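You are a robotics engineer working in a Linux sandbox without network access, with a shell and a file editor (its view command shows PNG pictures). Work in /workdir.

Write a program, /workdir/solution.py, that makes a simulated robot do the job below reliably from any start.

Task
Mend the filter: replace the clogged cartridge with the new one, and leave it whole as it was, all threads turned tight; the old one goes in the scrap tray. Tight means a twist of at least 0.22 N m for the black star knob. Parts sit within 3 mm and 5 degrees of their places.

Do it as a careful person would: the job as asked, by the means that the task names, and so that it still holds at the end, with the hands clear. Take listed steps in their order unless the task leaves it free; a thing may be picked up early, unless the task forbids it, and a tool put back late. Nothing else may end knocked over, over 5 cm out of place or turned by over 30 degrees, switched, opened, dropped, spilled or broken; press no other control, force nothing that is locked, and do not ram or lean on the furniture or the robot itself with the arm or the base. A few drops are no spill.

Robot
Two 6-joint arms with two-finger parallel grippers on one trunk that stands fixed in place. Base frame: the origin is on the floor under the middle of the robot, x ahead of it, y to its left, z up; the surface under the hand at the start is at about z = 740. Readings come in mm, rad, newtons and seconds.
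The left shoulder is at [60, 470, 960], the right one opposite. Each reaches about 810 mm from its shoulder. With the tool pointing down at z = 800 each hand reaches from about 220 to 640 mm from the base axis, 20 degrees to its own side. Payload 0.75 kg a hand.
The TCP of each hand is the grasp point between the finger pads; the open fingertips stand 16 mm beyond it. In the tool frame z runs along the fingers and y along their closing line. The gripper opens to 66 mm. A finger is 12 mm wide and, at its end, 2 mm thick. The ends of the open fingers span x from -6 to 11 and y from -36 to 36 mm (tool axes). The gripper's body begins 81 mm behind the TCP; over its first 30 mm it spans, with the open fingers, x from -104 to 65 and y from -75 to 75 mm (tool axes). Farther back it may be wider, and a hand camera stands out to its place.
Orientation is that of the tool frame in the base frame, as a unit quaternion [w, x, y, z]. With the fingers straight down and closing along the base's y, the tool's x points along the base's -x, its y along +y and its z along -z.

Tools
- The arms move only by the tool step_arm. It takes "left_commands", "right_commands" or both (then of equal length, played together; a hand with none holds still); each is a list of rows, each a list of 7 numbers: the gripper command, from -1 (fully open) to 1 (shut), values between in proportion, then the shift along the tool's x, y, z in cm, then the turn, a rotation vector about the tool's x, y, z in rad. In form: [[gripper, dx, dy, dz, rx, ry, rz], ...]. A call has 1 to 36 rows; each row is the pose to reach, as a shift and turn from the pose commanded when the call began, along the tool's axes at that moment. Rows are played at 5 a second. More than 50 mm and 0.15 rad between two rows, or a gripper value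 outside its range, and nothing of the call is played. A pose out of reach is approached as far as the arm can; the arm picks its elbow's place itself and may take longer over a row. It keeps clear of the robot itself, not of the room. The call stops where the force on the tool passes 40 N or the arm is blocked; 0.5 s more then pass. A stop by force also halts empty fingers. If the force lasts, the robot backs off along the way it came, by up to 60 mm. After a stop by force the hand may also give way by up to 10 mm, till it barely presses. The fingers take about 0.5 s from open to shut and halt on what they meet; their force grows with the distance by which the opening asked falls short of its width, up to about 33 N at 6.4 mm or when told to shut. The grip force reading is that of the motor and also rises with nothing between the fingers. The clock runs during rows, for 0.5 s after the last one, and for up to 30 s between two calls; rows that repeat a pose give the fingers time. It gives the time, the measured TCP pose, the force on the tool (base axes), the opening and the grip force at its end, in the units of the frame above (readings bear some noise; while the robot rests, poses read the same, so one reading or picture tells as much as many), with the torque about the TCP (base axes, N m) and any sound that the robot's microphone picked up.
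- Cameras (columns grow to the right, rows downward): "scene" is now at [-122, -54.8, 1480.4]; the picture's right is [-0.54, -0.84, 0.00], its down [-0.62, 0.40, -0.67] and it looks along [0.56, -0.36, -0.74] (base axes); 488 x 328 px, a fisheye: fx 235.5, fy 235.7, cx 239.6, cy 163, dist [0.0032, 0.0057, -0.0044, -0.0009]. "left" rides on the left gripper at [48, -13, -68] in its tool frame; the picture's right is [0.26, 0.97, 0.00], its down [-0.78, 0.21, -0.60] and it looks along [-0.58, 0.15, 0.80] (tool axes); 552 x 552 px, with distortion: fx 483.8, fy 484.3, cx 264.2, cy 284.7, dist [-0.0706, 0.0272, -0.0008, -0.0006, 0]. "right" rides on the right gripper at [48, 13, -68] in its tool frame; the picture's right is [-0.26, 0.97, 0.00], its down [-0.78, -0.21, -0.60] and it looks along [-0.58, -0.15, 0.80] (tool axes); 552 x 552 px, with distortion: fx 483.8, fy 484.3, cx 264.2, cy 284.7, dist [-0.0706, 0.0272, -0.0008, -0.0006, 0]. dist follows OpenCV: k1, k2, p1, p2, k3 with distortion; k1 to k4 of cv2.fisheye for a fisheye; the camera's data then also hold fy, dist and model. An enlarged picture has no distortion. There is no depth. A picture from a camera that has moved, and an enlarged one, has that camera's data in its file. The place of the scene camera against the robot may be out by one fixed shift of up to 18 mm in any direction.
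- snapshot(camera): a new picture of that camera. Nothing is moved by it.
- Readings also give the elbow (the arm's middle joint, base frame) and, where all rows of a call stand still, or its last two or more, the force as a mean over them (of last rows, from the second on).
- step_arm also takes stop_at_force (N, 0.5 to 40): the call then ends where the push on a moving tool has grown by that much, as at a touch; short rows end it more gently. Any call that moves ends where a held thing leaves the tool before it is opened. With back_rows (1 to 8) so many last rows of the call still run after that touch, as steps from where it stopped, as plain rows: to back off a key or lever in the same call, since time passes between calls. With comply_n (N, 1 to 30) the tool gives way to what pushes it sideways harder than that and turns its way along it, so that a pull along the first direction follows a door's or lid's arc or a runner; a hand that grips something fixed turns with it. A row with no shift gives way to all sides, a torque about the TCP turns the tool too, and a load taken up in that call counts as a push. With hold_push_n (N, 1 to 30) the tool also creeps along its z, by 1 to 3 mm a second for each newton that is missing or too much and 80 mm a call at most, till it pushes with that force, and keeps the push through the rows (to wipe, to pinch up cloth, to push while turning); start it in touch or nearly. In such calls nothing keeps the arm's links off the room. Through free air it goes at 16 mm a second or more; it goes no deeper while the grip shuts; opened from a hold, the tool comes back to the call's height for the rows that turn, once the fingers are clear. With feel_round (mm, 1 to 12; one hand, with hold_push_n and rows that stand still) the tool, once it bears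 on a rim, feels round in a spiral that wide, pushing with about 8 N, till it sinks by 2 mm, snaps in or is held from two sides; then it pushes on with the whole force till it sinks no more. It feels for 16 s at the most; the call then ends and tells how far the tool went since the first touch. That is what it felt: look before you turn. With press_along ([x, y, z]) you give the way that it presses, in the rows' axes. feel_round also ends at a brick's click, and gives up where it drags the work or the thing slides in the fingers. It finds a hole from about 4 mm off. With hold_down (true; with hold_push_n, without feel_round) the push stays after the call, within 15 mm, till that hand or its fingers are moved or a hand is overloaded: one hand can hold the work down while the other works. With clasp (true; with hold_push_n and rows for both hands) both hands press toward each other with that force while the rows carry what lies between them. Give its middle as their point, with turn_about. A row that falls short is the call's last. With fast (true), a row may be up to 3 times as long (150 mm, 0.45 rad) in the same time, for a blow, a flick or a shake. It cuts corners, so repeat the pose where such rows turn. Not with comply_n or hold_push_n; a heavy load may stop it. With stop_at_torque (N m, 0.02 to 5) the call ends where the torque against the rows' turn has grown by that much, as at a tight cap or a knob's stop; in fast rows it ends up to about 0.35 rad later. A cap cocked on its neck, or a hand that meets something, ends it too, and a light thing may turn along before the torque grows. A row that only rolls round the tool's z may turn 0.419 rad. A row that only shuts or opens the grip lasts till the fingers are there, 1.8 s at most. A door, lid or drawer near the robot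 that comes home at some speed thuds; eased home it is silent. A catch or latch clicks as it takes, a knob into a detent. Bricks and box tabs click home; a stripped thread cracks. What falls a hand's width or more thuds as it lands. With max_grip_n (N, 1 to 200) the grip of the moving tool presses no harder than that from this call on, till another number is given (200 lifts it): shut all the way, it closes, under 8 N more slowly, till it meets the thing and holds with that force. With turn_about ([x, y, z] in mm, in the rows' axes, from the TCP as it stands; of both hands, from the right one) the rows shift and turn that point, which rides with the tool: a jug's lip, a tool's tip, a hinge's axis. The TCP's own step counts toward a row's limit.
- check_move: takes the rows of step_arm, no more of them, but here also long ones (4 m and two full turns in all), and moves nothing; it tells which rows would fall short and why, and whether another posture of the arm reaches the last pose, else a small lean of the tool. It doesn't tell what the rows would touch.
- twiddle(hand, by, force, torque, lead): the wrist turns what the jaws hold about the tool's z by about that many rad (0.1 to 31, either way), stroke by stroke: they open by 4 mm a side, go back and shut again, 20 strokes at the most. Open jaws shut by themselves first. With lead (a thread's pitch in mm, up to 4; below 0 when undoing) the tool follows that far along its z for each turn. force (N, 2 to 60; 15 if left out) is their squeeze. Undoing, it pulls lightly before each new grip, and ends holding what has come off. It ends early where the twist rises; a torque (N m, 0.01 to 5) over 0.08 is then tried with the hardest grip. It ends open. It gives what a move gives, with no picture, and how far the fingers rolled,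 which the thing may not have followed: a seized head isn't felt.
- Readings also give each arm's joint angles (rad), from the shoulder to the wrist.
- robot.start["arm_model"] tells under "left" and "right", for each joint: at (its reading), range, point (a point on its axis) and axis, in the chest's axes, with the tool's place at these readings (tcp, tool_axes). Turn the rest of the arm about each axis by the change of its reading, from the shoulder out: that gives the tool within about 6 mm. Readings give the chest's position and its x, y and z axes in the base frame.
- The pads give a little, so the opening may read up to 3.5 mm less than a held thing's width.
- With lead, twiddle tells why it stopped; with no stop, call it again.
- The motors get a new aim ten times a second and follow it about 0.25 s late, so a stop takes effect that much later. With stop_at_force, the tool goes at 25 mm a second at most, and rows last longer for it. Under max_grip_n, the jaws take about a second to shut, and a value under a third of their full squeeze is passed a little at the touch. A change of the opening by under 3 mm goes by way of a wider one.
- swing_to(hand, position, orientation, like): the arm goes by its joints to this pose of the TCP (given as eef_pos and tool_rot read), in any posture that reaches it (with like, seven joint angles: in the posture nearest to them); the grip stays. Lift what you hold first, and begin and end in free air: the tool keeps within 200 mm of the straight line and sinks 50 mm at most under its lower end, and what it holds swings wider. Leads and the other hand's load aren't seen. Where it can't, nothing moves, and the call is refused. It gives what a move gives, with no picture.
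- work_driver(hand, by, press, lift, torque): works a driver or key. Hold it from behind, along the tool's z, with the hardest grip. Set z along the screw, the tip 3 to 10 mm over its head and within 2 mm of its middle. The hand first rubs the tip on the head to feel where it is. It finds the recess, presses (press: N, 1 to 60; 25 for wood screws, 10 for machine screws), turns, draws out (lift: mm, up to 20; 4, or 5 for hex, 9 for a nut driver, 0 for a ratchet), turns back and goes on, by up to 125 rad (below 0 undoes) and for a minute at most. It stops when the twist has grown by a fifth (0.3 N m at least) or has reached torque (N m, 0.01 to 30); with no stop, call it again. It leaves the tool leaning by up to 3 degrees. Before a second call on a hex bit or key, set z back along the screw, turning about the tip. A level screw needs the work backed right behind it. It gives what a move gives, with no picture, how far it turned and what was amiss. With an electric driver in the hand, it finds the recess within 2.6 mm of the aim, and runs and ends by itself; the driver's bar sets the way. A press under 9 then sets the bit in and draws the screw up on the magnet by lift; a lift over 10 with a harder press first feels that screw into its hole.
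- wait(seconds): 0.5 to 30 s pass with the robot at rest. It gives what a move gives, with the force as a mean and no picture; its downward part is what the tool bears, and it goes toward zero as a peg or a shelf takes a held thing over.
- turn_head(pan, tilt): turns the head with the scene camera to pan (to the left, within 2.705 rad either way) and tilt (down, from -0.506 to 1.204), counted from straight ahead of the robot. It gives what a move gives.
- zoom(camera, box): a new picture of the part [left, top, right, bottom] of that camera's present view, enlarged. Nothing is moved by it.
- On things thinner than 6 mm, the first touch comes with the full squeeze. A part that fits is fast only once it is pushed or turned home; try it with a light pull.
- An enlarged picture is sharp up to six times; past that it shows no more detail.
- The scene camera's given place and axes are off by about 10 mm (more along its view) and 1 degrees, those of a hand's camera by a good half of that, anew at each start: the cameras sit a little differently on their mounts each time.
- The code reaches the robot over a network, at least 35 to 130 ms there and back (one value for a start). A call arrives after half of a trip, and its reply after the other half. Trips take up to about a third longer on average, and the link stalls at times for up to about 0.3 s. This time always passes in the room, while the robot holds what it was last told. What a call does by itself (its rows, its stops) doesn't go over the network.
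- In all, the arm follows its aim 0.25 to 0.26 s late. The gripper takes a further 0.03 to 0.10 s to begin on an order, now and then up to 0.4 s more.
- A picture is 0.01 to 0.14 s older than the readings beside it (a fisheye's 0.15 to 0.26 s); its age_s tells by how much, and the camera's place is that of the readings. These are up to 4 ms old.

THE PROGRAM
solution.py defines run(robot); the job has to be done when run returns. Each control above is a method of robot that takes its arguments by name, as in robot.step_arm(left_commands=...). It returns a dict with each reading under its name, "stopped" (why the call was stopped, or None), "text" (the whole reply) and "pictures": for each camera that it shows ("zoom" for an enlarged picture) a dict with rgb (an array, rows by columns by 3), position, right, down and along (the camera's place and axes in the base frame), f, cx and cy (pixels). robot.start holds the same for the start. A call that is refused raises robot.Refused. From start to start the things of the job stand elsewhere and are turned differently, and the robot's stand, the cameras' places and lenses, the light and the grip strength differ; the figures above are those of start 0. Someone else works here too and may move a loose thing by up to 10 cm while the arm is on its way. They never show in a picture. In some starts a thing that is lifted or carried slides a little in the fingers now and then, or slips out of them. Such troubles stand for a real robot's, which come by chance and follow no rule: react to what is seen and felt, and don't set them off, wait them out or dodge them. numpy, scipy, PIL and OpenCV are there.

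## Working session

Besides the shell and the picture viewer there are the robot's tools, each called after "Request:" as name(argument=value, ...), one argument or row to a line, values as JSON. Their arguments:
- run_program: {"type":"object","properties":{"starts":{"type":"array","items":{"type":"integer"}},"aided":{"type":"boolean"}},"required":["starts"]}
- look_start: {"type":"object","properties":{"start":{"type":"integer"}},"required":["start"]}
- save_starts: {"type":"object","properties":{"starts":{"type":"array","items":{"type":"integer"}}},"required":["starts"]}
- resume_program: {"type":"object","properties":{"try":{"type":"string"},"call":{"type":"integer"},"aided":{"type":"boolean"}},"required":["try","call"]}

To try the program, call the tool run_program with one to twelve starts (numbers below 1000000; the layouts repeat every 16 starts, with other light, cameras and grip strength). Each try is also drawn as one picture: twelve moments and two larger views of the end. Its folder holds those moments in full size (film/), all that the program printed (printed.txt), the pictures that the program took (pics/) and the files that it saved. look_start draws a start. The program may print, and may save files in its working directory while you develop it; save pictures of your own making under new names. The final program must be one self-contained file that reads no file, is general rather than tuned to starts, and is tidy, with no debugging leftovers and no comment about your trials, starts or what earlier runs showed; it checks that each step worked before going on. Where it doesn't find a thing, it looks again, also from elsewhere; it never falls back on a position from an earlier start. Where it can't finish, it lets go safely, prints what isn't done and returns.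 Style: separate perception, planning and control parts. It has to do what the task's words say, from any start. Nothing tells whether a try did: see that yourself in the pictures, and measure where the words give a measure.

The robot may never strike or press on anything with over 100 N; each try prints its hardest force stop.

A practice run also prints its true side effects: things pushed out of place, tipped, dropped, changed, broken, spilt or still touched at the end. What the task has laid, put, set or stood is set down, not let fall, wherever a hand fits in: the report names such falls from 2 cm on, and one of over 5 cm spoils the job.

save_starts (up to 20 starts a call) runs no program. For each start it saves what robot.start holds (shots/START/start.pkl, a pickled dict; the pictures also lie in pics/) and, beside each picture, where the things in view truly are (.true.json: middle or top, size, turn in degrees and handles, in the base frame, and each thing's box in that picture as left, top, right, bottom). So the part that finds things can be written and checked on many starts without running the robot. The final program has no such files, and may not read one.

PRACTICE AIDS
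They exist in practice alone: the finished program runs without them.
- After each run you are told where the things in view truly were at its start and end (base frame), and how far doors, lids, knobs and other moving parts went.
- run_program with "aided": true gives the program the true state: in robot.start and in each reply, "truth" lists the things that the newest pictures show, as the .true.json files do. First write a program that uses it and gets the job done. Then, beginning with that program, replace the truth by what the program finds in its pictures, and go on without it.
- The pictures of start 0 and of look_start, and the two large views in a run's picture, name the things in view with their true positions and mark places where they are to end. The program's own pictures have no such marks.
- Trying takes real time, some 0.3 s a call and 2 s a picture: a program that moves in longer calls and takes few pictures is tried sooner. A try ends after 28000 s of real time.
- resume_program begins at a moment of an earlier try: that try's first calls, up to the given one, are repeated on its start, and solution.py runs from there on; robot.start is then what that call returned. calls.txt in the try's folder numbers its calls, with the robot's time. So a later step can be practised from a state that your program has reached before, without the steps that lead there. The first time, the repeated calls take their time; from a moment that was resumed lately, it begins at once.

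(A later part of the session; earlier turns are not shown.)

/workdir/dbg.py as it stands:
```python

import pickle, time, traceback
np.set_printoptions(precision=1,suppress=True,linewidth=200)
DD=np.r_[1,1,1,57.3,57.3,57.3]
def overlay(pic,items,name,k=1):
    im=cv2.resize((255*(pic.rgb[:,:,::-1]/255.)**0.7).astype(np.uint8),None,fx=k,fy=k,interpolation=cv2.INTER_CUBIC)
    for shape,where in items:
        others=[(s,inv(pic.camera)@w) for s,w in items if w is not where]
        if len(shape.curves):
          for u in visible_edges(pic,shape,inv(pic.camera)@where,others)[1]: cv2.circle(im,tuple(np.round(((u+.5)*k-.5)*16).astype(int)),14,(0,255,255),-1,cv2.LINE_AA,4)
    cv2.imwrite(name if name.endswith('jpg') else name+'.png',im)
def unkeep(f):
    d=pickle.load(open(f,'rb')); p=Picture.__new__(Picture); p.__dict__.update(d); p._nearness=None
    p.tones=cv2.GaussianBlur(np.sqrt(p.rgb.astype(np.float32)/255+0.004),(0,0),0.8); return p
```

Request:
run_program(
  starts=[0,1,2,3,4,6,11,13],
  aided=true,
)

```text
start 0: the program ran to its end; ended at 1091 s after 400 calls; force stops 0; side effects: none; picture: runs/023_start0/film.png
truly, at the start (base frame, mm): cartridge middle [337.0, -256.0, 782.0], turned -34.0 degrees; filter hood middle [365.0, -80.0, 853.0], turned -90.0 degrees; black star knob middle [365.0, -22.0, 830.0], turned -90.0 degrees; black star knob middle [365.0, -138.0, 830.0], turned -90.0 degrees; scrap top [445.0, 170.0, 744.0], turned -90.0 degrees; scrap tray middle [445.0, 170.0, 755.0], turned -90.0 degrees; leaflet middle [660.0, -113.0, 873.0], turned -97.0 degrees
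truly, at the end (base frame, mm): cartridge middle [365.0, -80.0, 798.0], turned -20.0 degrees; filter hood middle [366.0, -80.0, 853.0], turned -90.0 degrees; black star knob middle [365.0, -22.0, 837.0], turned 101.0 degrees; black star knob middle [365.0, -138.0, 830.0], turned -115.0 degrees; clogged cartridge middle [444.0, 171.0, 786.0], turned -67.0 degrees; scrap top [445.0, 170.0, 744.0], turned -90.0 degrees; scrap tray middle [445.0, 170.0, 755.0], turned -90.0 degrees; leaflet middle [660.0, -113.0, 873.0], turned -97.0 degrees
400 FAILED 14 tighten the left knob Lost('the left knob has been moved')

start 1: the program ran to its end; ended at 1074 s after 397 calls; force stops 0; side effects: none; picture: runs/023_start1/film.png
truly, at the start (base frame, mm): cartridge middle [279.0, -174.0, 782.0], turned -112.0 degrees; filter hood middle [315.0, 70.0, 853.0], turned -90.0 degrees; black star knob middle [315.0, 128.0, 830.0], turned -90.0 degrees; black star knob middle [315.0, 12.0, 830.0], turned -90.0 degrees; scrap top [395.0, 320.0, 744.0], turned -90.0 degrees; scrap tray middle [395.0, 320.0, 755.0], turned -90.0 degrees; leaflet middle [587.0, 171.0, 873.0], turned -87.0 degrees
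truly, at the end (base frame, mm): cartridge middle [315.0, 70.0, 798.0], turned -98.0 degrees; filter hood middle [316.0, 70.0, 853.0], turned -90.0 degrees; black star knob middle [315.0, 128.0, 830.0], turned -44.0 degrees; black star knob middle [315.0, 12.0, 830.0], turned 84.0 degrees; clogged cartridge middle [391.0, 320.0, 786.0], turned -60.0 degrees; scrap top [395.0, 320.0, 744.0], turned -90.0 degrees; scrap tray middle [395.0, 320.0, 755.0], turned -90.0 degrees
397 DONE

start 2: the program ran to its end; ended at 1116 s after 421 calls; force stops 0; side effects: none; picture: runs/023_start2/film.png
truly, at the start (base frame, mm): cartridge middle [370.0, -196.0, 782.0], turned -43.0 degrees; filter hood middle [315.0, 20.0, 853.0], turned -90.0 degrees; black star knob middle [315.0, 78.0, 830.0], turned -90.0 degrees; black star knob middle [315.0, -38.0, 830.0], turned -90.0 degrees; scrap top [395.0, 270.0, 744.0], turned -90.0 degrees; scrap tray middle [395.0, 270.0, 755.0], turned -90.0 degrees; leaflet middle [650.0, 29.0, 873.0], turned -96.0 degrees
truly, at the end (base frame, mm): cartridge middle [315.0, 20.0, 798.0], turned -28.0 degrees; filter hood middle [315.0, 21.0, 853.0], turned -90.0 degrees; black star knob middle [315.0, 78.0, 830.0], turned 8.0 degrees; black star knob middle [315.0, -38.0, 830.0], turned -106.0 degrees; clogged cartridge middle [395.0, 270.0, 786.0], turned -60.0 degrees; scrap top [395.0, 270.0, 744.0], turned -90.0 degrees; scrap tray middle [395.0, 270.0, 755.0], turned -90.0 degrees
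421 DONE

start 3: the program ran to its end; ended at 1426 s after 474 calls; force stops 0; side effects: none; picture: runs/023_start3/film.png
truly, at the start (base frame, mm): cartridge middle [406.0, -196.0, 782.0], turned -116.0 degrees; filter hood middle [415.0, 70.0, 853.0], turned -90.0 degrees; black star knob middle [415.0, 128.0, 830.0], turned -90.0 degrees; black star knob middle [415.0, 12.0, 830.0], turned -90.0 degrees; scrap top [495.0, 320.0, 744.0], turned -90.0 degrees
truly, at the end (base frame, mm): cartridge middle [415.0, 69.0, 798.0], turned -95.0 degrees; filter hood middle [415.0, 70.0, 853.0], turned -90.0 degrees; black star knob middle [415.0, 128.0, 830.0], turned -2.0 degrees; black star knob middle [415.0, 12.0, 830.0], turned -72.0 degrees; clogged cartridge middle [491.0, 319.0, 786.0], turned -60.0 degrees; scrap top [495.0, 320.0, 744.0], turned -90.0 degrees; scrap tray middle [495.0, 320.0, 755.0], turned -90.0 degrees
474 DONE

start 4: the program ran to its end; ended at 680 s after 224 calls; force stops 0; side effects: none; picture: runs/023_start4/film.png
truly, at the start (base frame, mm): cartridge middle [341.0, -156.0, 782.0], turned 16.0 degrees; filter hood middle [465.0, -80.0, 853.0], turned -90.0 degrees; black star knob middle [465.0, -22.0, 830.0], turned -90.0 degrees; black star knob middle [465.0, -138.0, 830.0], turned -90.0 degrees; scrap top [545.0, 170.0, 744.0], turned -90.0 degrees; scrap tray middle [545.0, 170.0, 755.0], turned -90.0 degrees
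truly, at the end (base frame, mm): cartridge middle [341.0, -156.0, 782.0], turned 16.0 degrees; pressure plate middle [479.0, -367.0, 754.0], turned -119.0 degrees; filter hood middle [319.0, -327.0, 783.0], turned -90.0 degrees; black star knob middle [323.0, 115.0, 752.0], turned 54.0 degrees; black star knob middle [441.0, -264.0, 752.0], turned 145.0 degrees; clogged cartridge middle [424.0, 264.0, 765.0], turned -91.0 degrees; scrap top [545.0, 170.0, 744.0], turned -90.0 degrees
210 SAYS Looking again: the scrap tray is not where it was.
214 SAYS Looking again: the scrap tray is not where it was.
217    HEARD heard: thud
217 SAYS Looking again: the clogged cartridge slipped out of the fingers.
224 FAILED 6 put the clogged cartridge in the scrap tray Trouble('the clogged cartridge cannot be found') 0.28/134/3 0.26/134/2 0.29/134/3

start 6: the program ran to its end; ended at 669 s after 279 calls; force stops 0; side effects: none; picture: runs/023_start6/film.png
truly, at the start (base frame, mm): cartridge middle [302.0, -198.0, 782.0], turned 92.0 degrees; filter hood middle [415.0, -30.0, 853.0], turned -90.0 degrees; black star knob middle [415.0, 28.0, 830.0], turned -90.0 degrees; black star knob middle [415.0, -88.0, 830.0], turned -90.0 degrees; scrap top [495.0, 220.0, 744.0], turned -90.0 degrees; scrap tray middle [495.0, 220.0, 755.0], turned -90.0 degrees; leaflet middle [619.0, -136.0, 873.0], turned -81.0 degrees
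truly, at the end (base frame, mm): cartridge middle [415.0, -30.0, 798.0], turned 99.0 degrees; pressure plate middle [416.0, -29.0, 847.0], turned -88.0 degrees; filter spring middle [413.0, -68.0, 821.0], turned 103.0 degrees; filter hood middle [405.0, -376.0, 783.0], turned -90.0 degrees; black star knob middle [342.0, 145.0, 752.0], turned 124.0 degrees; black star knob middle [425.0, -215.0, 752.0], turned -135.0 degrees; clogged cartridge middle [497.0, 221.0, 786.0], turned -68.0 degrees; scrap top [495.0, 220.0, 744.0], turned -90.0 degrees
275 SAYS Looking again: the spring is not where it was.
279 FAILED 9 fit the spring Trouble('the spring cannot be found') 0.24/76/14

start 11: the program ran to its end; ended at 1106 s after 418 calls; force stops 0; side effects: none; picture: runs/023_start11/film.png
truly, at the start (base frame, mm): cartridge middle [230.0, -213.0, 782.0], turned -139.0 degrees; filter hood middle [315.0, 20.0, 853.0], turned -90.0 degrees; black star knob middle [315.0, 78.0, 830.0], turned -90.0 degrees; black star knob middle [315.0, -38.0, 830.0], turned -90.0 degrees; scrap top [395.0, 270.0, 744.0], turned -90.0 degrees; scrap tray middle [395.0, 270.0, 755.0], turned -90.0 degrees; leaflet middle [616.0, 136.0, 873.0], turned -88.0 degrees
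truly, at the end (base frame, mm): cartridge middle [315.0, 20.0, 798.0], turned -79.0 degrees; filter hood middle [315.0, 19.0, 853.0], turned -90.0 degrees; black star knob middle [315.0, 78.0, 830.0], turned -19.0 degrees; black star knob middle [315.0, -38.0, 830.0], turned 106.0 degrees; clogged cartridge middle [395.0, 269.0, 786.0], turned -60.0 degrees; scrap top [395.0, 270.0, 744.0], turned -90.0 degrees; scrap tray middle [395.0, 270.0, 755.0], turned -90.0 degrees
418 DONE

start 13: the program ran to its end; ended at 1146 s after 462 calls; force stops 0; side effects: fl knob1 is still touched; picture: runs/023_start13/film.png
truly, at the start (base frame, mm): cartridge middle [377.0, -77.0, 782.0], turned 141.0 degrees; filter hood middle [465.0, 70.0, 853.0], turned -90.0 degrees; black star knob middle [465.0, 128.0, 830.0], turned -90.0 degrees; black star knob middle [465.0, 12.0, 830.0], turned -90.0 degrees; scrap top [545.0, 320.0, 744.0], turned -90.0 degrees
truly, at the end (base frame, mm): cartridge middle [466.0, 70.0, 798.0], turned 155.0 degrees; filter hood middle [465.0, 70.0, 853.0], turned -90.0 degrees; black star knob middle [389.0, 246.0, 752.0], turned 82.0 degrees; black star knob middle [468.0, 13.0, 870.0], turned -39.0 degrees; clogged cartridge middle [541.0, 324.0, 786.0], turned -60.0 degrees; scrap top [545.0, 320.0, 744.0], turned -90.0 degrees; leaflet middle [812.0, 0.0, 873.0], turned -96.0 degrees; scrap tray middle [545.0, 320.0, 755.0], turned -90.0 degrees
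133 SAYS Looking again: the right knob slipped out of the fingers.
141 SAYS Looking again: the right knob has been moved.
149 SAYS Looking again: the right knob has been moved.
462 FAILED 11 fit the right knob Trouble('the right knob does not go into its place')
```

```bash
cd /workdir
echo == 0; tail -n 12 runs/023_start0/log.txt | cut -c1-170; echo == 4; sed -n '/STEP 6/,$p' runs/023_start4/log.txt | cut -c1-170;  echo == 6; sed -n '/STEP 9/,$p' runs/023_start6/log.txt | cut -c1-170
```

```text
== 0
 384 1058    grip 0.75/36/0 0.78/36/0 [-0.  0.  0.  0. -0. -0.] w 36.4 err [-1.  -0.2  0.2] tilt 2
 384 1058    loc 0.71/135/6 [-0.   0.  -0.1  0.  -0.1  0. ]
 388 1066    settle [0.3 0.1 0.3] err [-1.6  0.1  0.3] tilt 2
 389 1068    push 1.0 miss [-1.2  1.3  0.6] F [-0.5  1.7 -2. ] err [-2.   1.3  0.1] tilt 1
 390 1070    push 1.5 miss [-0.6  0.8  1.3] F [-0.9  2.   1.9] err [-1.4  0.8  0.3] tilt 0
 394 1075    loc 0.69/221/5 [-0.  -0.1 -0.1  0.  -0.   0. ]
 394 1075    spot left knob 0.83/36/1 [369.6 -18.   85.9] hand [-1.4  0.7 44.4] err [-1.4  0.2  0.4] tilt 0
 394 1075 STEP 14 tighten the left knob
 394 1075   approach left knob right cost 1.6 pitch 0 facing 90
 397 1086    spot left knob 0.83/48/0 1.00/36/0 [369.8 -18.3  86.2] hand [-4.1  2.4 55.6] err [-1.2 -0.1  0.7] tilt 0
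 400 1091    spot left knob 0.67/39/4 0.97/36/0 [369.5 -18.1  85.9] hand [-1.7  0.6  9.9] err [-1.5  0.1  0.4] tilt 0
 400 1091 FAILED 14 tighten the left knob Lost('the left knob has been moved') 
== 4
 191  622 STEP 6 put the clogged cartridge in the scrap tray
 191  622   approach clogged cartridge left cost 3.2 pitch 40 facing -52 -> [539.2 177.4 744. ] -30
 194  632    spot clogged cartridge 0.97/35/1 0.79/76/0 [464.6 -73.8  16.1] hand [-0.8 -0.5 42.7] err [-0.3  0.8  0.6] tilt 0
 197  636    loc 0.63/54/4 [-0.2 -1.1  0.2  0.1  0.  -0.1]
 197  636    spot clogged cartridge 0.75/92/1 [463.7 -73.8  16.4] hand [-0.2  0.2 -4.8] err [-1.1  0.8  0.9] tilt 0
 201  643    settle [-2.   1.  -3.1] None
 202  643    loc 0.66/58/2 [ 0.1  0.   0.   0.  -0.   0. ]
 202  643    spot clogged cartridge 0.71/92/0 [463.4 -73.8  16.4] hand [-1.6  1.  -3.1] err [-1.4  0.7  0.9] tilt 0
 206  649    loc 0.68/56/1 [ 0.  0.  0. -0.  0.  0.]
 206  649    spot clogged cartridge 0.71/92/0 [463.5 -73.8  16.4] hand [-0.2 -0.3 -0.1] err [-1.3  0.7  0.9] tilt 0
 207  650   grasped 47.6
 208  653   set down left cost 3.2 pitch 40 facing -52 -> [539.2 177.4 744. ] -30
 210  657    grip 0.83/71/1 0.83/71/0 [ 0.4 -0.4 -0.7 -0.1 -0.4  0.5] w 47.1 err [-4.5  1.3  0. ] tilt 1
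 210  657    loc 0.00/0/0 -
 210  657 SAYS Looking again: the scrap tray is not where it was.
 212  661   found scrap tray 0.00/0/0 [539.2 177.3 740. ] 
 212  661   set down left cost 1.8 pitch 41 facing 0 -> [539.2 177.3 744. ] -30
 214  666    grip 0.82/71/0 0.82/71/0 [ 0.3 -0.  -0.2  0.   0.1 -0.1] w 47.1 err [-4.9  1.5 -0.5] tilt 1
 214  666    loc 0.00/0/0 -
 214  666 SAYS Looking again: the scrap tray is not where it was.
 216  670   found scrap tray 0.00/0/0 [539.2 177.3 740. ] 
 216  670   set down left cost 1.8 pitch 41 facing -0 -> [539.2 177.3 744. ] -30
 217  674    STOP stopped in row 17 (left hand): the held thing left the tool; the commanded pose is now the measured one
 217  674    HEARD heard: thud
 217  674 SAYS Looking again: the clogged cartridge slipped out of the fingers.
 224  679 FAILED 6 put the clogged cartridge in the scrap tray Trouble('the clogged cartridge cannot be found') 0.28/134/3 0.26/134/2 0.29/134/3
== 6
 235  598 STEP 9 fit the spring
 235  598   approach spring right cost 3.5 pitch 0 facing 68 -> [412.4 -34.9 845. ] 52
 237  601    loc 0.95/60/0 [-0.  0.  0.  0. -0. -0.]
 237  601    spot spring 0.56/78/7 [280.9 -39.1  -7.2] hand [-1.7 -2.  48.4] err [ 1.5  3.8 -7.2] tilt 0
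 240  606    spot spring 1.00/15/0 0.54/78/1 [281.5 -39.2  -8.1] hand [-0.9 -0.7  1.4] err [ 2.1  3.6 -8.1] tilt 0
 245  614   grasped 21.2
 248  618    grip 0.55/47/1 0.69/45/3 [-2.7 -0.2  1.2  0.1 11.  -0. ] w 21.2 err [ 2.7  2.8 -9.7] tilt 0
 248  618    loc 0.83/64/1 [-0. -0.  0. -0.  0.  0.]
 250  622    settle [0.2 0.6 0.7] err [ 3.2  4.6 -9.3] tilt 11
 251  622    grip 0.65/46/0 0.67/46/0 [ 0.   0.  -0.1  0.1  0.  -0.1] w 21.2 err [ 3.1  4.6 -9.2] tilt 11
 251  622    loc 0.83/53/2 [ 0.1  0.2  0.1  0.  -0.   0. ]
 253  626    settle [-0.   0.3 -0.8] err [ 3.   4.4 -9.3] tilt 11
 254  628    push 1.0 miss [-0.8 -3.  -3.7] F [-2.8 -2.9 -0.4] err [ 3.1  4.8 -9.7] tilt 10
 255  630    push 1.5 miss [0.7 0.8 6.9] F [-1.1 -2.8  4. ] err [ 3.8  4.9 -9.1] tilt 11
 257  633    grip 0.70/46/0 0.64/45/0 [-0.1 -0.   0.1  0.1  0.4 -0.2] w 21.2 err [ 2.7  4.6 -8.7] tilt 11
 257  633    loc 0.84/51/2 [ 0.1  0.  -0.1 -0.  -0.  -0. ]
 261  640    settle [-0.9  0.2 -1.3] err [ 3.   5.1 -8.8] tilt 11
 262  642    push 1.0 miss [-2.3 -1.3 -3. ] F [-1.  -1.5 -1. ] err [ 3.6  4.5 -9. ] tilt 11
 263  644    push 1.5 miss [0.3 0.4 4.7] F [-1.3 -1.9  3.7] err [ 4.4  5.5 -9.3] tilt 17
 265  647    grip 0.60/48/1 0.67/45/1 [-0.4  0.   1.3 -0.2 -0.3  0.2] w 21.1 err [  4.8   6.2 -10.7] tilt 17
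 265  647    loc 0.86/50/0 [-0.  0. -0.  0.  0. -0.]
 269  654    settle [ 0.2 -0.4 -0.6] err [  4.2   5.7 -10.1] tilt 17
 270  656    push 1.0 miss [-0.4 -1.  -4.4] F [1.5 1.3 0. ] err [  4.5   5.9 -10.5] tilt 16
 271  658    push 1.5 miss [0.5 0.7 3.4] F [1.1 1.3 8. ] err [  4.6   5.7 -10.6] tilt 17
 275  664    loc 0.85/82/1 [ 0. -0.  0.  0. -0. -0.]
 275  664 SAYS Looking again: the spring is not where it was.
 279  669 FAILED 9 fit the spring Trouble('the spring cannot be found') 0.24/76/14
```

```bash
cd /workdir && echo == 13; awk '$1>=118 && $1<=160' runs/023_start13/log.txt | grep -v ' loc ' | cut -c1-170; sed -n '/STEP 11/,$p' runs/023_start13/log.txt | grep -v ' loc ' | head -30 | cut -c1-170; grep -h twist runs/023_*/log.txt
```

```text
== 13
 119  478    spot right knob 0.81/36/1 [455.2   6.9  84.5] hand [-0.1 -0.3 -2.8] err [-0.1  0.2 -1. ] tilt 0
 128  542    spot right knob 0.81/36/2 [455.3   7.2  85.6] hand [-0.1 -0.3 -3.1] err [0.  0.4 0.1] tilt 0
 130  546   grasped 37.1
 131  548    push -1.0 miss [0.3 1.1 2.6] F [ 0.1 -0.9 -0.2] err [0.2 0.6 0.7] tilt 0
 132  550   set down right cost 4.3 pitch 30 facing 68 -> [ 380. -200.  740.] 38
 133  555    STOP stopped in row 14 (right hand): the held thing left the tool; the commanded pose is now the measured one
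 133  555 SAYS Looking again: the right knob slipped out of the fingers.
 136  559   found right knob 1.00/36/0 [ 373.8 -192.7  740. ] err [-1.5  0.5 -0.5] tilt 0
 136  559   approach right knob right cost 1.9 pitch 0 facing 38 -> [ 360. -220.  740.] 38
 138  564    spot right knob 0.98/41/1 0.92/36/0 [ 373.  -192.5    0.2] hand [ 5.2  0.8 51.5] err [-2.3  0.8 -0.3] tilt 0
 141  569    spot right knob 0.00/0/0 0.67/36/0 [ 373.4 -192.4   -0.3] hand [1.9 3.2 7. ] err [-1.9  0.9 -0.8] tilt 0
 141  569 SAYS Looking again: the right knob has been moved.
 144  573   found right knob 1.00/36/0 [ 373.8 -192.7  740. ] err [-1.5  0.5 -0.5] tilt 0
 144  573   approach right knob right cost 1.9 pitch 0 facing 38 -> [ 360. -220.  740.] 38
 146  579    spot right knob 0.95/44/1 0.89/36/0 [ 373.3 -192.7    0.1] hand [ 2.5  1.4 51.6] err [-2.   0.5 -0.4] tilt 0
 149  584    spot right knob 0.00/0/0 0.67/36/0 [ 373.5 -192.4   -0.4] hand [1.9 1.7 6.7] err [-1.8  0.9 -0.9] tilt 0
 149  584 SAYS Looking again: the right knob has been moved.
 152  588   found right knob 1.00/36/0 [ 373.8 -192.7  740. ] err [-1.5  0.5 -0.5] tilt 0
 152  588   approach right knob right cost 1.9 pitch 0 facing 38 -> [ 360. -220.  740.] 38
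 154  594    spot right knob 0.98/41/0 0.89/36/0 [ 373.2 -192.7   -0.2] hand [ 3.8  0.1 50.6] err [-2.1  0.6 -0.7] tilt 0
 157  599    spot right knob 0.00/0/0 0.67/36/0 [ 373.5 -192.5   -0.4] hand [2.2 2.1 5.9] err [-1.8  0.8 -0.9] tilt 0
 345  926 STEP 11 fit the right knob
 345  926   approach right knob right cost 2.6 pitch 25 facing 38 -> [454.9   6.7 825.5] 68
 348  935    spot right knob 0.82/33/0 [ 364.1 -214.8   -0.6] hand [ 1.   0.8 51.7] err [-2.2  0.5 -1.1] tilt 0
 351  940    spot right knob 0.00/0/0 0.75/36/0 [ 363.8 -214.2   -0.3] hand [2.8 2.5 5.6] err [-2.5  1.1 -0.8] tilt 0
 356  948    spot right knob 0.00/0/0 0.81/36/0 [ 364.4 -214.6   -0.1] hand [-0.2  1.6  1. ] err [-1.9  0.7 -0.6] tilt 0
 361  957   grasped 35.7
 364  963    grip 0.83/36/0 0.83/36/0 [ 0.2 -0.1 -0.2  0.1 -0.2 -0.4] w 35.7 err [-0.2 -0.1  0.3] tilt 1
 367  968    settle [0.4 0.6 2.4] err [ 0.1 -0.3 -0.1] tilt 0
 368  968    grip 0.83/36/0 0.81/36/0 [-0.  -0.   0.   0.  -0.1 -0.1] w 35.7 err [ 0.2 -0.3 -0.1] tilt 0
 372  977    settle [0.7 0.8 5.3] err [-0.5  0.   0.3] tilt 1
 373  980    push 1.0 miss [-0.   0.6  5.1] F [-0.9 -1.7 -1.8] err [-0.4  0.6 -0.4] tilt 0
 375  982    grip 0.81/36/0 0.81/36/0 [-0.  -0.   0.1 -0.  -0.1  0. ] w 35.7 err [0.1 0.1 0.7] tilt 1
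 379  990    settle [ 0.8  0.4 -0.4] err [-0.5  0.5 -0.4] tilt 0
 380  993    push 1.0 miss [-0.4  0.1  5.2] F [-0.8 -1.7 -0.3] err [ 0.2  0.1 -0.3] tilt 0
 382  995    grip 0.81/36/0 0.81/36/0 [-0. -0.  0.  0.  0. -0.] w 35.7 err [-0.2  0.4 -0.1] tilt 1
 385 1001    settle [-0.4 -0.1 -0. ] err [-0.1  0.8 -0. ] tilt 0
 386 1004    push 1.0 miss [0.8 0.9 6. ] F [-2.2 -1.4 -0.2] err [ 0.2  0.  -0.5] tilt 0
 388 1006    grip 0.81/36/0 0.81/36/0 [ 0. -0. -0. -0. -0.  0.] w 35.7 err [-0.1  0.3 -0. ] tilt 1
 392 1015    settle [-1.1  0.  -1.4] err [ 0.2  0.4 -0.4] tilt 0
 393 1017    push 1.0 miss [0.7 1.6 8.2] F [ 3.3  2.7 -1.2] err [ 0.1 -0.1 -0.4] tilt 0
 395 1019    grip 0.81/36/0 0.81/36/0 [-0.  -0.   0.  -0.  -0.   0.1] w 35.7 err [ 0.3 -0.1 -0.2] tilt 1
 399 1027    settle [0.7 0.3 2.3] err [-0.5  0.6 -0.7] tilt 0
 400 1030    push 1.0 miss [-0.1  0.9  4.7] F [-2.1 -1.  -1.5] err [0.6 0.3 0.2] tilt 0
 402 1032    grip 0.81/36/0 0.81/36/0 [ 0.  -0.  -0.  -0.   0.   0.1] w 35.7 err [ 0.5 -0.1 -0.4] tilt 1
 406 1040    settle [ 0.9 -0.1 -0.5] err [-0.3  0.4 -0.5] tilt 0
 407 1043    push 1.0 miss [-0.4 -0.5  4.5] F [-1.5 -2.3 -1.2] err [ 0.3 -0.1 -0. ] tilt 0
 409 1045    grip 0.81/36/0 0.81/36/0 [ 0.  -0.  -0.  -0.   0.   0.1] w 35.7 err [ 0.1  0.1 -0.3] tilt 1
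 412 1052    settle [-0.7 -0.1  0.3] err [ 0.3 -0.3 -0.7] tilt 0
 413 1054    push 1.0 miss [0.8 1.8 5.5] F [ 3.6  3.2 -0.1] err [-0.2  0.6  0. ] tilt 0
 415 1056    grip 0.81/36/0 0.81/36/0 [-0. -0.  0. -0. -0.  0.] w 35.7 err [-0.1 -0.1 -0.6] tilt 1
 368 1028   twist 0.46 [(110.0, 740.0), (-115.0, 818.0)]
 325  857   twist 0.54 [(17.0, 740.0), (84.0, 818.0)]
 394 1065   twist 0.55 [(-44.0, 818.0), (84.0, 818.0)]
 357  909   twist 0.56 [(23.0, 740.0), (106.0, 818.0)]
 415 1097   twist 0.54 [(-19.0, 818.0), (106.0, 818.0)]
 329  874   twist 0.57 [(51.0, 740.0), (-106.0, 818.0)]
 418 1106   twist 0.47 [(8.0, 818.0), (-106.0, 818.0)]
 404 1218   twist 0.47 [(71.0, 740.0), (-72.0, 818.0)]
 471 1418   twist 0.53 [(-2.0, 818.0), (-72.0, 818.0)]
```

```bash
cd /workdir; ls; wc -l src/*.py dbg.py trace.py; cat b.sh lib.sh
```

```text
__pycache__
an1.py
an2.py
an3.py
an4.py
an5.py
an6.py
b.sh
dbg.py
ex.py
fit1.py
fit2.py
fit3.py
fit4.py
kin.py
lib.py
lib.sh
m1.py
m2.py
m3.py
mk.sh
mont.py
pics
runs
shots
solution.py
src
start0
t1.py
t2.py
t3.py
t4.py
t5.py
tmp
trace.py
vis.py
  127 src/a_geom.py
  178 src/b_shapes.py
  244 src/c_vision.py
  115 src/d_finding.py
  209 src/e_plan.py
  307 src/f_arm.py
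  435 src/g_job.py
   14 dbg.py
  122 trace.py
 1751 total
#!/bin/bash
# src + debug + trace + optional extra text -> solution.py ; $2 = state file for resuming
cd /workdir; (cat src/*.py dbg.py trace.py; echo "$1"; [ -n "$2" ] && python -c "import zlib;print('ST=',repr(zlib.compress(open('$2','rb').read())))") > solution.py; python -m py_compile solution.py
#!/bin/bash
cd /workdir; cat src/*.py dbg.py > lib.py
```

```bash
cd /workdir; cat src/a_geom.py src/b_shapes.py
```

```text
"""Replace the cartridge of the rinse filter and close the filter again.

Lengths are in mm, angles in rad, and poses are 4 x 4 matrices in the base frame.
"""
from dataclasses import dataclass
from itertools import combinations

import cv2
import numpy as np
from numpy.linalg import inv, norm
from scipy.linalg import cho_factor, cho_solve
from scipy.spatial.transform import Rotation

# =====================================================================================
# Geometry
# =====================================================================================

DEG = np.pi / 180
UP = np.array([0.0, 0.0, 1.0])
TABLE = 740.0


def pose(position=(0, 0, 0), rotation=None):
    matrix = np.eye(4)
    matrix[:3, 3] = position
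    if rotation is not None:
        matrix[:3, :3] = rotation
    return matrix


def turn(rotvec):
    return Rotation.from_rotvec(rotvec).as_matrix()


def rotvec_of(rotation):
    return Rotation.from_matrix(rotation).as_rotvec()


def shift(x=0.0, y=0.0, z=0.0):
    return pose((x, y, z))


def spin(angle):
    return pose(rotation=turn(UP * angle))


def twist(vector):
    """Pose made of a shift and a rotation vector."""
    return pose(vector[:3], turn(vector[3:]))


def untwist(matrix):
    return np.r_[matrix[:3, 3], rotvec_of(matrix[:3, :3])]


def apply(matrix, points):
    return np.asarray(points) @ matrix[:3, :3].T + matrix[:3, 3]


def gap(goal, start):
    """Shift and turn, along the base's axes, that lead from start to goal."""
    return np.r_[goal[:3, 3] - start[:3, 3], rotvec_of(goal[:3, :3] @ start[:3, :3].T)]


def nudged(start, step):
    """Inverse of gap."""
    return pose(start[:3, 3] + step[:3], turn(step[3:]) @ start[:3, :3])


def between(start, goal, count):
    step = gap(goal, start)
    return [nudged(start, step * (i + 1) / count) for i in range(count)]


def skew(v):
    return np.array([[0, -v[2], v[1]], [v[2], 0, -v[0]], [-v[1], v[0], 0]])


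def adjoint(matrix):
    """Carries small twists from the frame of the pose to the frame that it is given in."""
    rotation = matrix[:3, :3]
    return np.block([[rotation, skew(matrix[:3, 3]) @ rotation], [np.zeros((3, 3)), rotation]])


def spread(*sigmas):
    """Covariance of a twist from three shifts (mm) and three turns (degrees)."""
    return np.diag((np.array(sigmas, float) * [1, 1, 1, DEG, DEG, DEG]) ** 2)


def unit(vector):
    return vector / np.maximum(norm(vector, axis=-1, keepdims=True), 1e-9)


def wrap(angle, period=2 * np.pi):
    return (angle + period / 2) % period - period / 2


def heading(angle):
    return np.array([np.cos(angle), np.sin(angle), 0.0])


def yaw_of(matrix):
    return np.arctan2(matrix[1, 0] - matrix[0, 1], matrix[0, 0] + matrix[1, 1])


def tilt_of(matrix):
    return np.arccos(np.clip(matrix[2, 2], -1, 1))


def standing(position, yaw=0.0, z=TABLE):
    """Pose of an upright thing."""
    return shift(position[0], position[1], z) @ spin(yaw)


def hand_pose(position, yaw, pitch=0.0):
    """Fingers down, the camera facing along yaw; with pitch the fingers point ahead."""
    return pose(position, turn(UP * yaw) @ turn([0, np.pi - pitch, 0]))


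def facing(hand):
    """The yaw of hand_pose."""
    return np.arctan2(-hand[0, 1], hand[1, 1])


def pitch_of(hand):
    return np.arctan2(hand[:3, 2] @ heading(facing(hand)), -hand[2, 2])


# =====================================================================================
# Perception: models of the parts
# =====================================================================================


def line(start, end, count):
    """A curve is an array of rows: a point and its tangent."""
    start, end = np.array(start, float), np.array(end, float)
    points = start + (np.arange(count)[:, None] + 0.5) / count * (end - start)
    return np.c_[points, np.tile(unit(end - start), (count, 1))]


def ring(radius, z, count, x=0.0, y=0.0):
    angle = np.arange(count) * 2 * np.pi / count
    cos, sin, one = np.cos(angle), np.sin(angle), np.ones(count)
    return np.c_[x + radius * cos, y + radius * sin, z * one, -sin, cos, 0 * one]


def frame(half_x, half_y, z, rounding=0.0):
    """The straight sides of a rectangle."""
    corners = np.array([(-half_x, -half_y, z), (half_x, -half_y, z), (half_x, half_y, z), (-half_x, half_y, z)])
    return np.vstack([line(a + rounding * unit(b - a), b - rounding * unit(b - a), int(norm(b - a) / 5))
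                      for a, b in zip(corners, np.roll(corners, -1, 0))])


class Shape:
    """The edges that a thing shows, and the boxes and upright drums that hide what lies behind it.

    A box is (low corner, high corner); a drum is (x, y, radius, bottom, top, number of points
    on each of its side outlines).
    """

    def __init__(self, curves=(), boxes=(), drums=()):
        self.curves = np.vstack([np.zeros((0, 6)), *curves])
        self.boxes = np.reshape(boxes, (-1, 2, 3)).astype(float)
        self.drums = np.reshape(drums, (-1, 6)).astype(float)

    def __add__(self, other):
        return Shape([self.curves, other.curves], np.r_[self.boxes, other.boxes], np.r_[self.drums, other.drums])

    def at(self, x=0.0, y=0.0, z=0.0):
        return Shape([self.curves + [x, y, z, 0, 0, 0]], self.boxes + [x, y, z], self.drums + [x, y, 0, z, z, 0])

    def bulk(self):
        """The same solids without any edges."""
        return Shape((), self.boxes, self.drums * [1, 1, 1, 1, 1, 0])

    def outline(self, eye):
        curves = [self.curves]
        for x, y, radius, bottom, top, count in self.drums[self.drums[:, 5] > 0]:
            towards = np.arctan2(eye[1] - y, eye[0] - x)
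            aside = np.arccos(min(radius / max(np.hypot(eye[0] - x, eye[1] - y), 1e-6), 1.0))
            for side in (-1, 1):
                foot = [x, y, 0] + radius * heading(towards + side * aside)
                curves.append(line(*[foot + UP * (bottom + 1), foot + UP * (top - 1)][::side], int(count)))
        return np.vstack(curves)

    def hulls(self):
        """For each solid, points whose convex hull it is."""
        corners = np.mgrid[:2, :2, :2].reshape(3, -1).T
        return ([low + corners * (high - low) for low, high in self.boxes]
                + [np.r_[ring(radius, bottom, 16, x, y), ring(radius, top, 16, x, y)][:, :3]
                   for x, y, radius, bottom, top, _ in self.drums])

    def distance(self, points):
        """How far each point lies outside the solids."""
        beyond = [np.maximum(low - points, points - high) for low, high in self.boxes]
        beyond += [np.stack([norm(points[..., :2] - (x, y), axis=-1) - radius, bottom - points[..., 2],
                             points[..., 2] - top], -1) for x, y, radius, bottom, top, _ in self.drums]
        return np.min([norm(np.maximum(b, 0), axis=-1) + np.minimum(b.max(-1), 0) for b in beyond], 0)

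    def hides(self, points, eye, slack=0.4):
        rays = points - eye
        rays[np.abs(rays) < 1e-9] = 1e-9
        spans = []
        for low, high in self.boxes:
            a, b = (low + slack - eye) / rays, (high - slack - eye) / rays
            spans.append((np.minimum(a, b).max(1), np.maximum(a, b).min(1)))
        for x, y, radius, bottom, top, _ in self.drums:
            offset = eye[:2] - (x, y)
            square, middle = (rays[:, :2] ** 2).sum(1), -rays[:, :2] @ offset
            half = np.sqrt(np.maximum(middle ** 2 - square * (offset @ offset - (radius - slack) ** 2), 0))
            a, b = (bottom + slack - eye[2]) / rays[:, 2], (top - slack - eye[2]) / rays[:, 2]
            spans.append((np.maximum((middle - half) / square, np.minimum(a, b)),
                          np.minimum((middle + half) / square, np.maximum(a, b))))
        hidden = np.zeros(len(points), bool)
        for enter, leave in spans:
            hidden |= (enter < leave) & (enter < 1) & (leave > 0)
        return hidden


# Each thing's frame lies in the middle of its foot, and its long side runs along its y.
STUD_Y = 58.0
HOUSING = Shape(
    [frame(54.6, 84.9, 7.2), frame(54.6, 84.9, 0.0), frame(39.2, 73.0, 69.8), frame(39.2, 73.0, 59.8),
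     *(ring(5.3, 8.1, 8, x, y) for x in (-46.1, 46.1) for y in (-76.2, 76.2)),
     ring(31.2, 70.0, 30), *(ring(3.0, 96.0, 8, 0, y) for y in (-STUD_Y, STUD_Y))],
    [((-54.6, -84.9, 0), (54.6, 84.9, 7.2)), ((-39.2, -73, 59.8), (39.2, 73, 69.8)), ((-14, -78, 26), (14, 78, 54))],
    [(0, 0, 37.1, 8, 59, 6), *((0, y, 3.8, 71, 95, 4) for y in (-STUD_Y, STUD_Y))])
HOOD = Shape(
    [frame(35.3, 70.3, 8.0), ring(31.5, 8.0, 30), ring(10.0, 86.0, 20),
     *(ring(4.5, 8.0, 10, 0, y) for y in (-STUD_Y, STUD_Y))],
    [((-35.3, -70.3, 0), (35.3, 70.3, 8))],
    [(0, 0, 31.5, 9, 57, 10), (0, 0, 22.0, 56, 64, 0), (0, 0, 11.8, 66, 85, 5)])
KNOB = Shape([ring(9.2, 23.2, 24), ring(4.1, 23.2, 12)], (), [(0, 0, 20.0, 9, 23, 0), (0, 0, 9.0, 0, 9, 0)])
SPRING = Shape([ring(11.3, 19.0, 28), ring(9.1, 19.0, 20), ring(11.3, 3.0, 28)], (), [(0, 0, 11.3, 2.8, 19.2, 8)])
PLATE = Shape([ring(19.0, 12.0, 36), ring(19.0, 8.0, 36), ring(6.4, 28.0, 14)], (),
              [(0, 0, 19.0, 8, 12, 0), (0, 0, 7.5, 12, 27, 4), (0, 0, 7.5, 0, 8, 0)])
CARTRIDGE = Shape([ring(24.7, 84.7, 48), ring(25.0, 81.0, 30), ring(9.9, 85.0, 20), ring(25.0, 0.3, 40)], (),
                  [(0, 0, 24.9, 0.2, 4, 0), (0, 0, 23.6, 4, 81, 14), (0, 0, 24.9, 80.9, 84.8, 0)])
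TRAY = Shape([frame(55.0, 75.0, 30.0, 15), frame(52.0, 72.0, 30.0, 15)], [((-55, -75, 0), (55, 75, 29.9))])
KNOB_TIGHT = 78.0
CLOSED_FILTER = HOUSING + HOOD.at(z=70) + KNOB.at(0, STUD_Y, KNOB_TIGHT) + KNOB.at(0, -STUD_Y, KNOB_TIGHT)
TRAY_FLOOR = 4.0
# The leaflet's frame lies in the middle of its front foot; it leans back along x.
LEAFLET = Shape((), [((0.36 * z, -225, 0), (193 - 0.36 * z, 225, z + 27)) for z in range(0, 265, 27)])
ROBOT_PLATE = Shape((), [((-100, -600, TABLE), (195, 600, 828))])


@dataclass(eq=False)
class Thing:
    """Something on the table; doubt tells how well its place is known."""
    name: str
    shape: Shape
    pose: np.ndarray = None
    doubt: float = 0.0


@dataclass(eq=False)
class Part(Thing):
    """A part of the filter. Heights count from the part's foot, except entry and seat."""
    radius: float = 0.0      # of its footprint
    height: float = 0.0
    grip: float = 0.0        # height of the grasp point
    width: float = 0.0       # the opening while it is held
    opening: float = 0.0     # the opening with which it is approached
    weight: float = 0.0
    entry: float = 0.0       # height over the table at which its foot meets the guide on the way in
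    seat: float = 0.0        # height over the table at which its foot then comes to rest
    play: float = 0.0        # how far off the middle the guide still catches it
    aside: float = 0.0       # its place along the filter
    is_round: bool = True


def filter_parts():
    cartridge = dict(radius=25, height=85, grip=78, width=48, opening=66, weight=1, entry=56, seat=16, play=3.5)
    knob = dict(radius=20, height=23, grip=25, width=36.5, opening=50, weight=0.3, entry=96, seat=85.5, play=2.2)
    return {
        "old": Part("clogged cartridge", CARTRIDGE, **cartridge),
        "new": Part("new cartridge", CARTRIDGE, **cartridge),
        "plate": Part("pressure plate", PLATE, radius=19, height=28, grip=32, width=13.5, opening=32, weight=0.1,
                      entry=101, seat=93, play=3.2),
        "spring": Part("spring", SPRING, radius=12, height=22, grip=22.5, width=21.4, opening=38, weight=0.1,
                       entry=121, seat=105, play=2.5),
        "hood": Part("hood", HOOD, radius=79, height=86, grip=84, width=23.2, opening=42, weight=3,
                     entry=96, seat=70, play=1.5, is_round=False),
        "left knob": Part("left knob", KNOB, aside=STUD_Y, **knob),
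        "right knob": Part("right knob", KNOB, aside=-STUD_Y, **knob),
    }


def finger_outline(width):
    """Edges of both fingers in the tool frame, as the hand's camera sees them."""
    curves = []
    for side in (-1, 1):
        corners = np.array([(13.8, 13.45, -10), (8.7, 1.86, 16), (8.7, 0, 16), (-1.1, -0.1, 16), (-17.9, 4.6, -30)])
        a, b, c, d, e = (corners + [0, width / 2, 0]) * [1, side, 1]
        curves += [line(*ends[::side], count) for ends, count in (((a, b), 20), ((c, d), 8), ((d, e), 25))]
    return np.vstack(curves)


def finger_hull(width, side):
    """Points whose convex hull holds one finger."""
    corners = np.array([(8.7, 0, 16), (8.7, 1.9, 16), (-1.1, 0, 16), (-1.1, 1.9, 16), (19, 25, -35), (19, 45, -40),
                        (19, 3, -35), (-21.5, 5.5, -40), (-21.5, 40, -40)])
    return (corners + [0, width / 2, 0]) * [1, side, 1]
```

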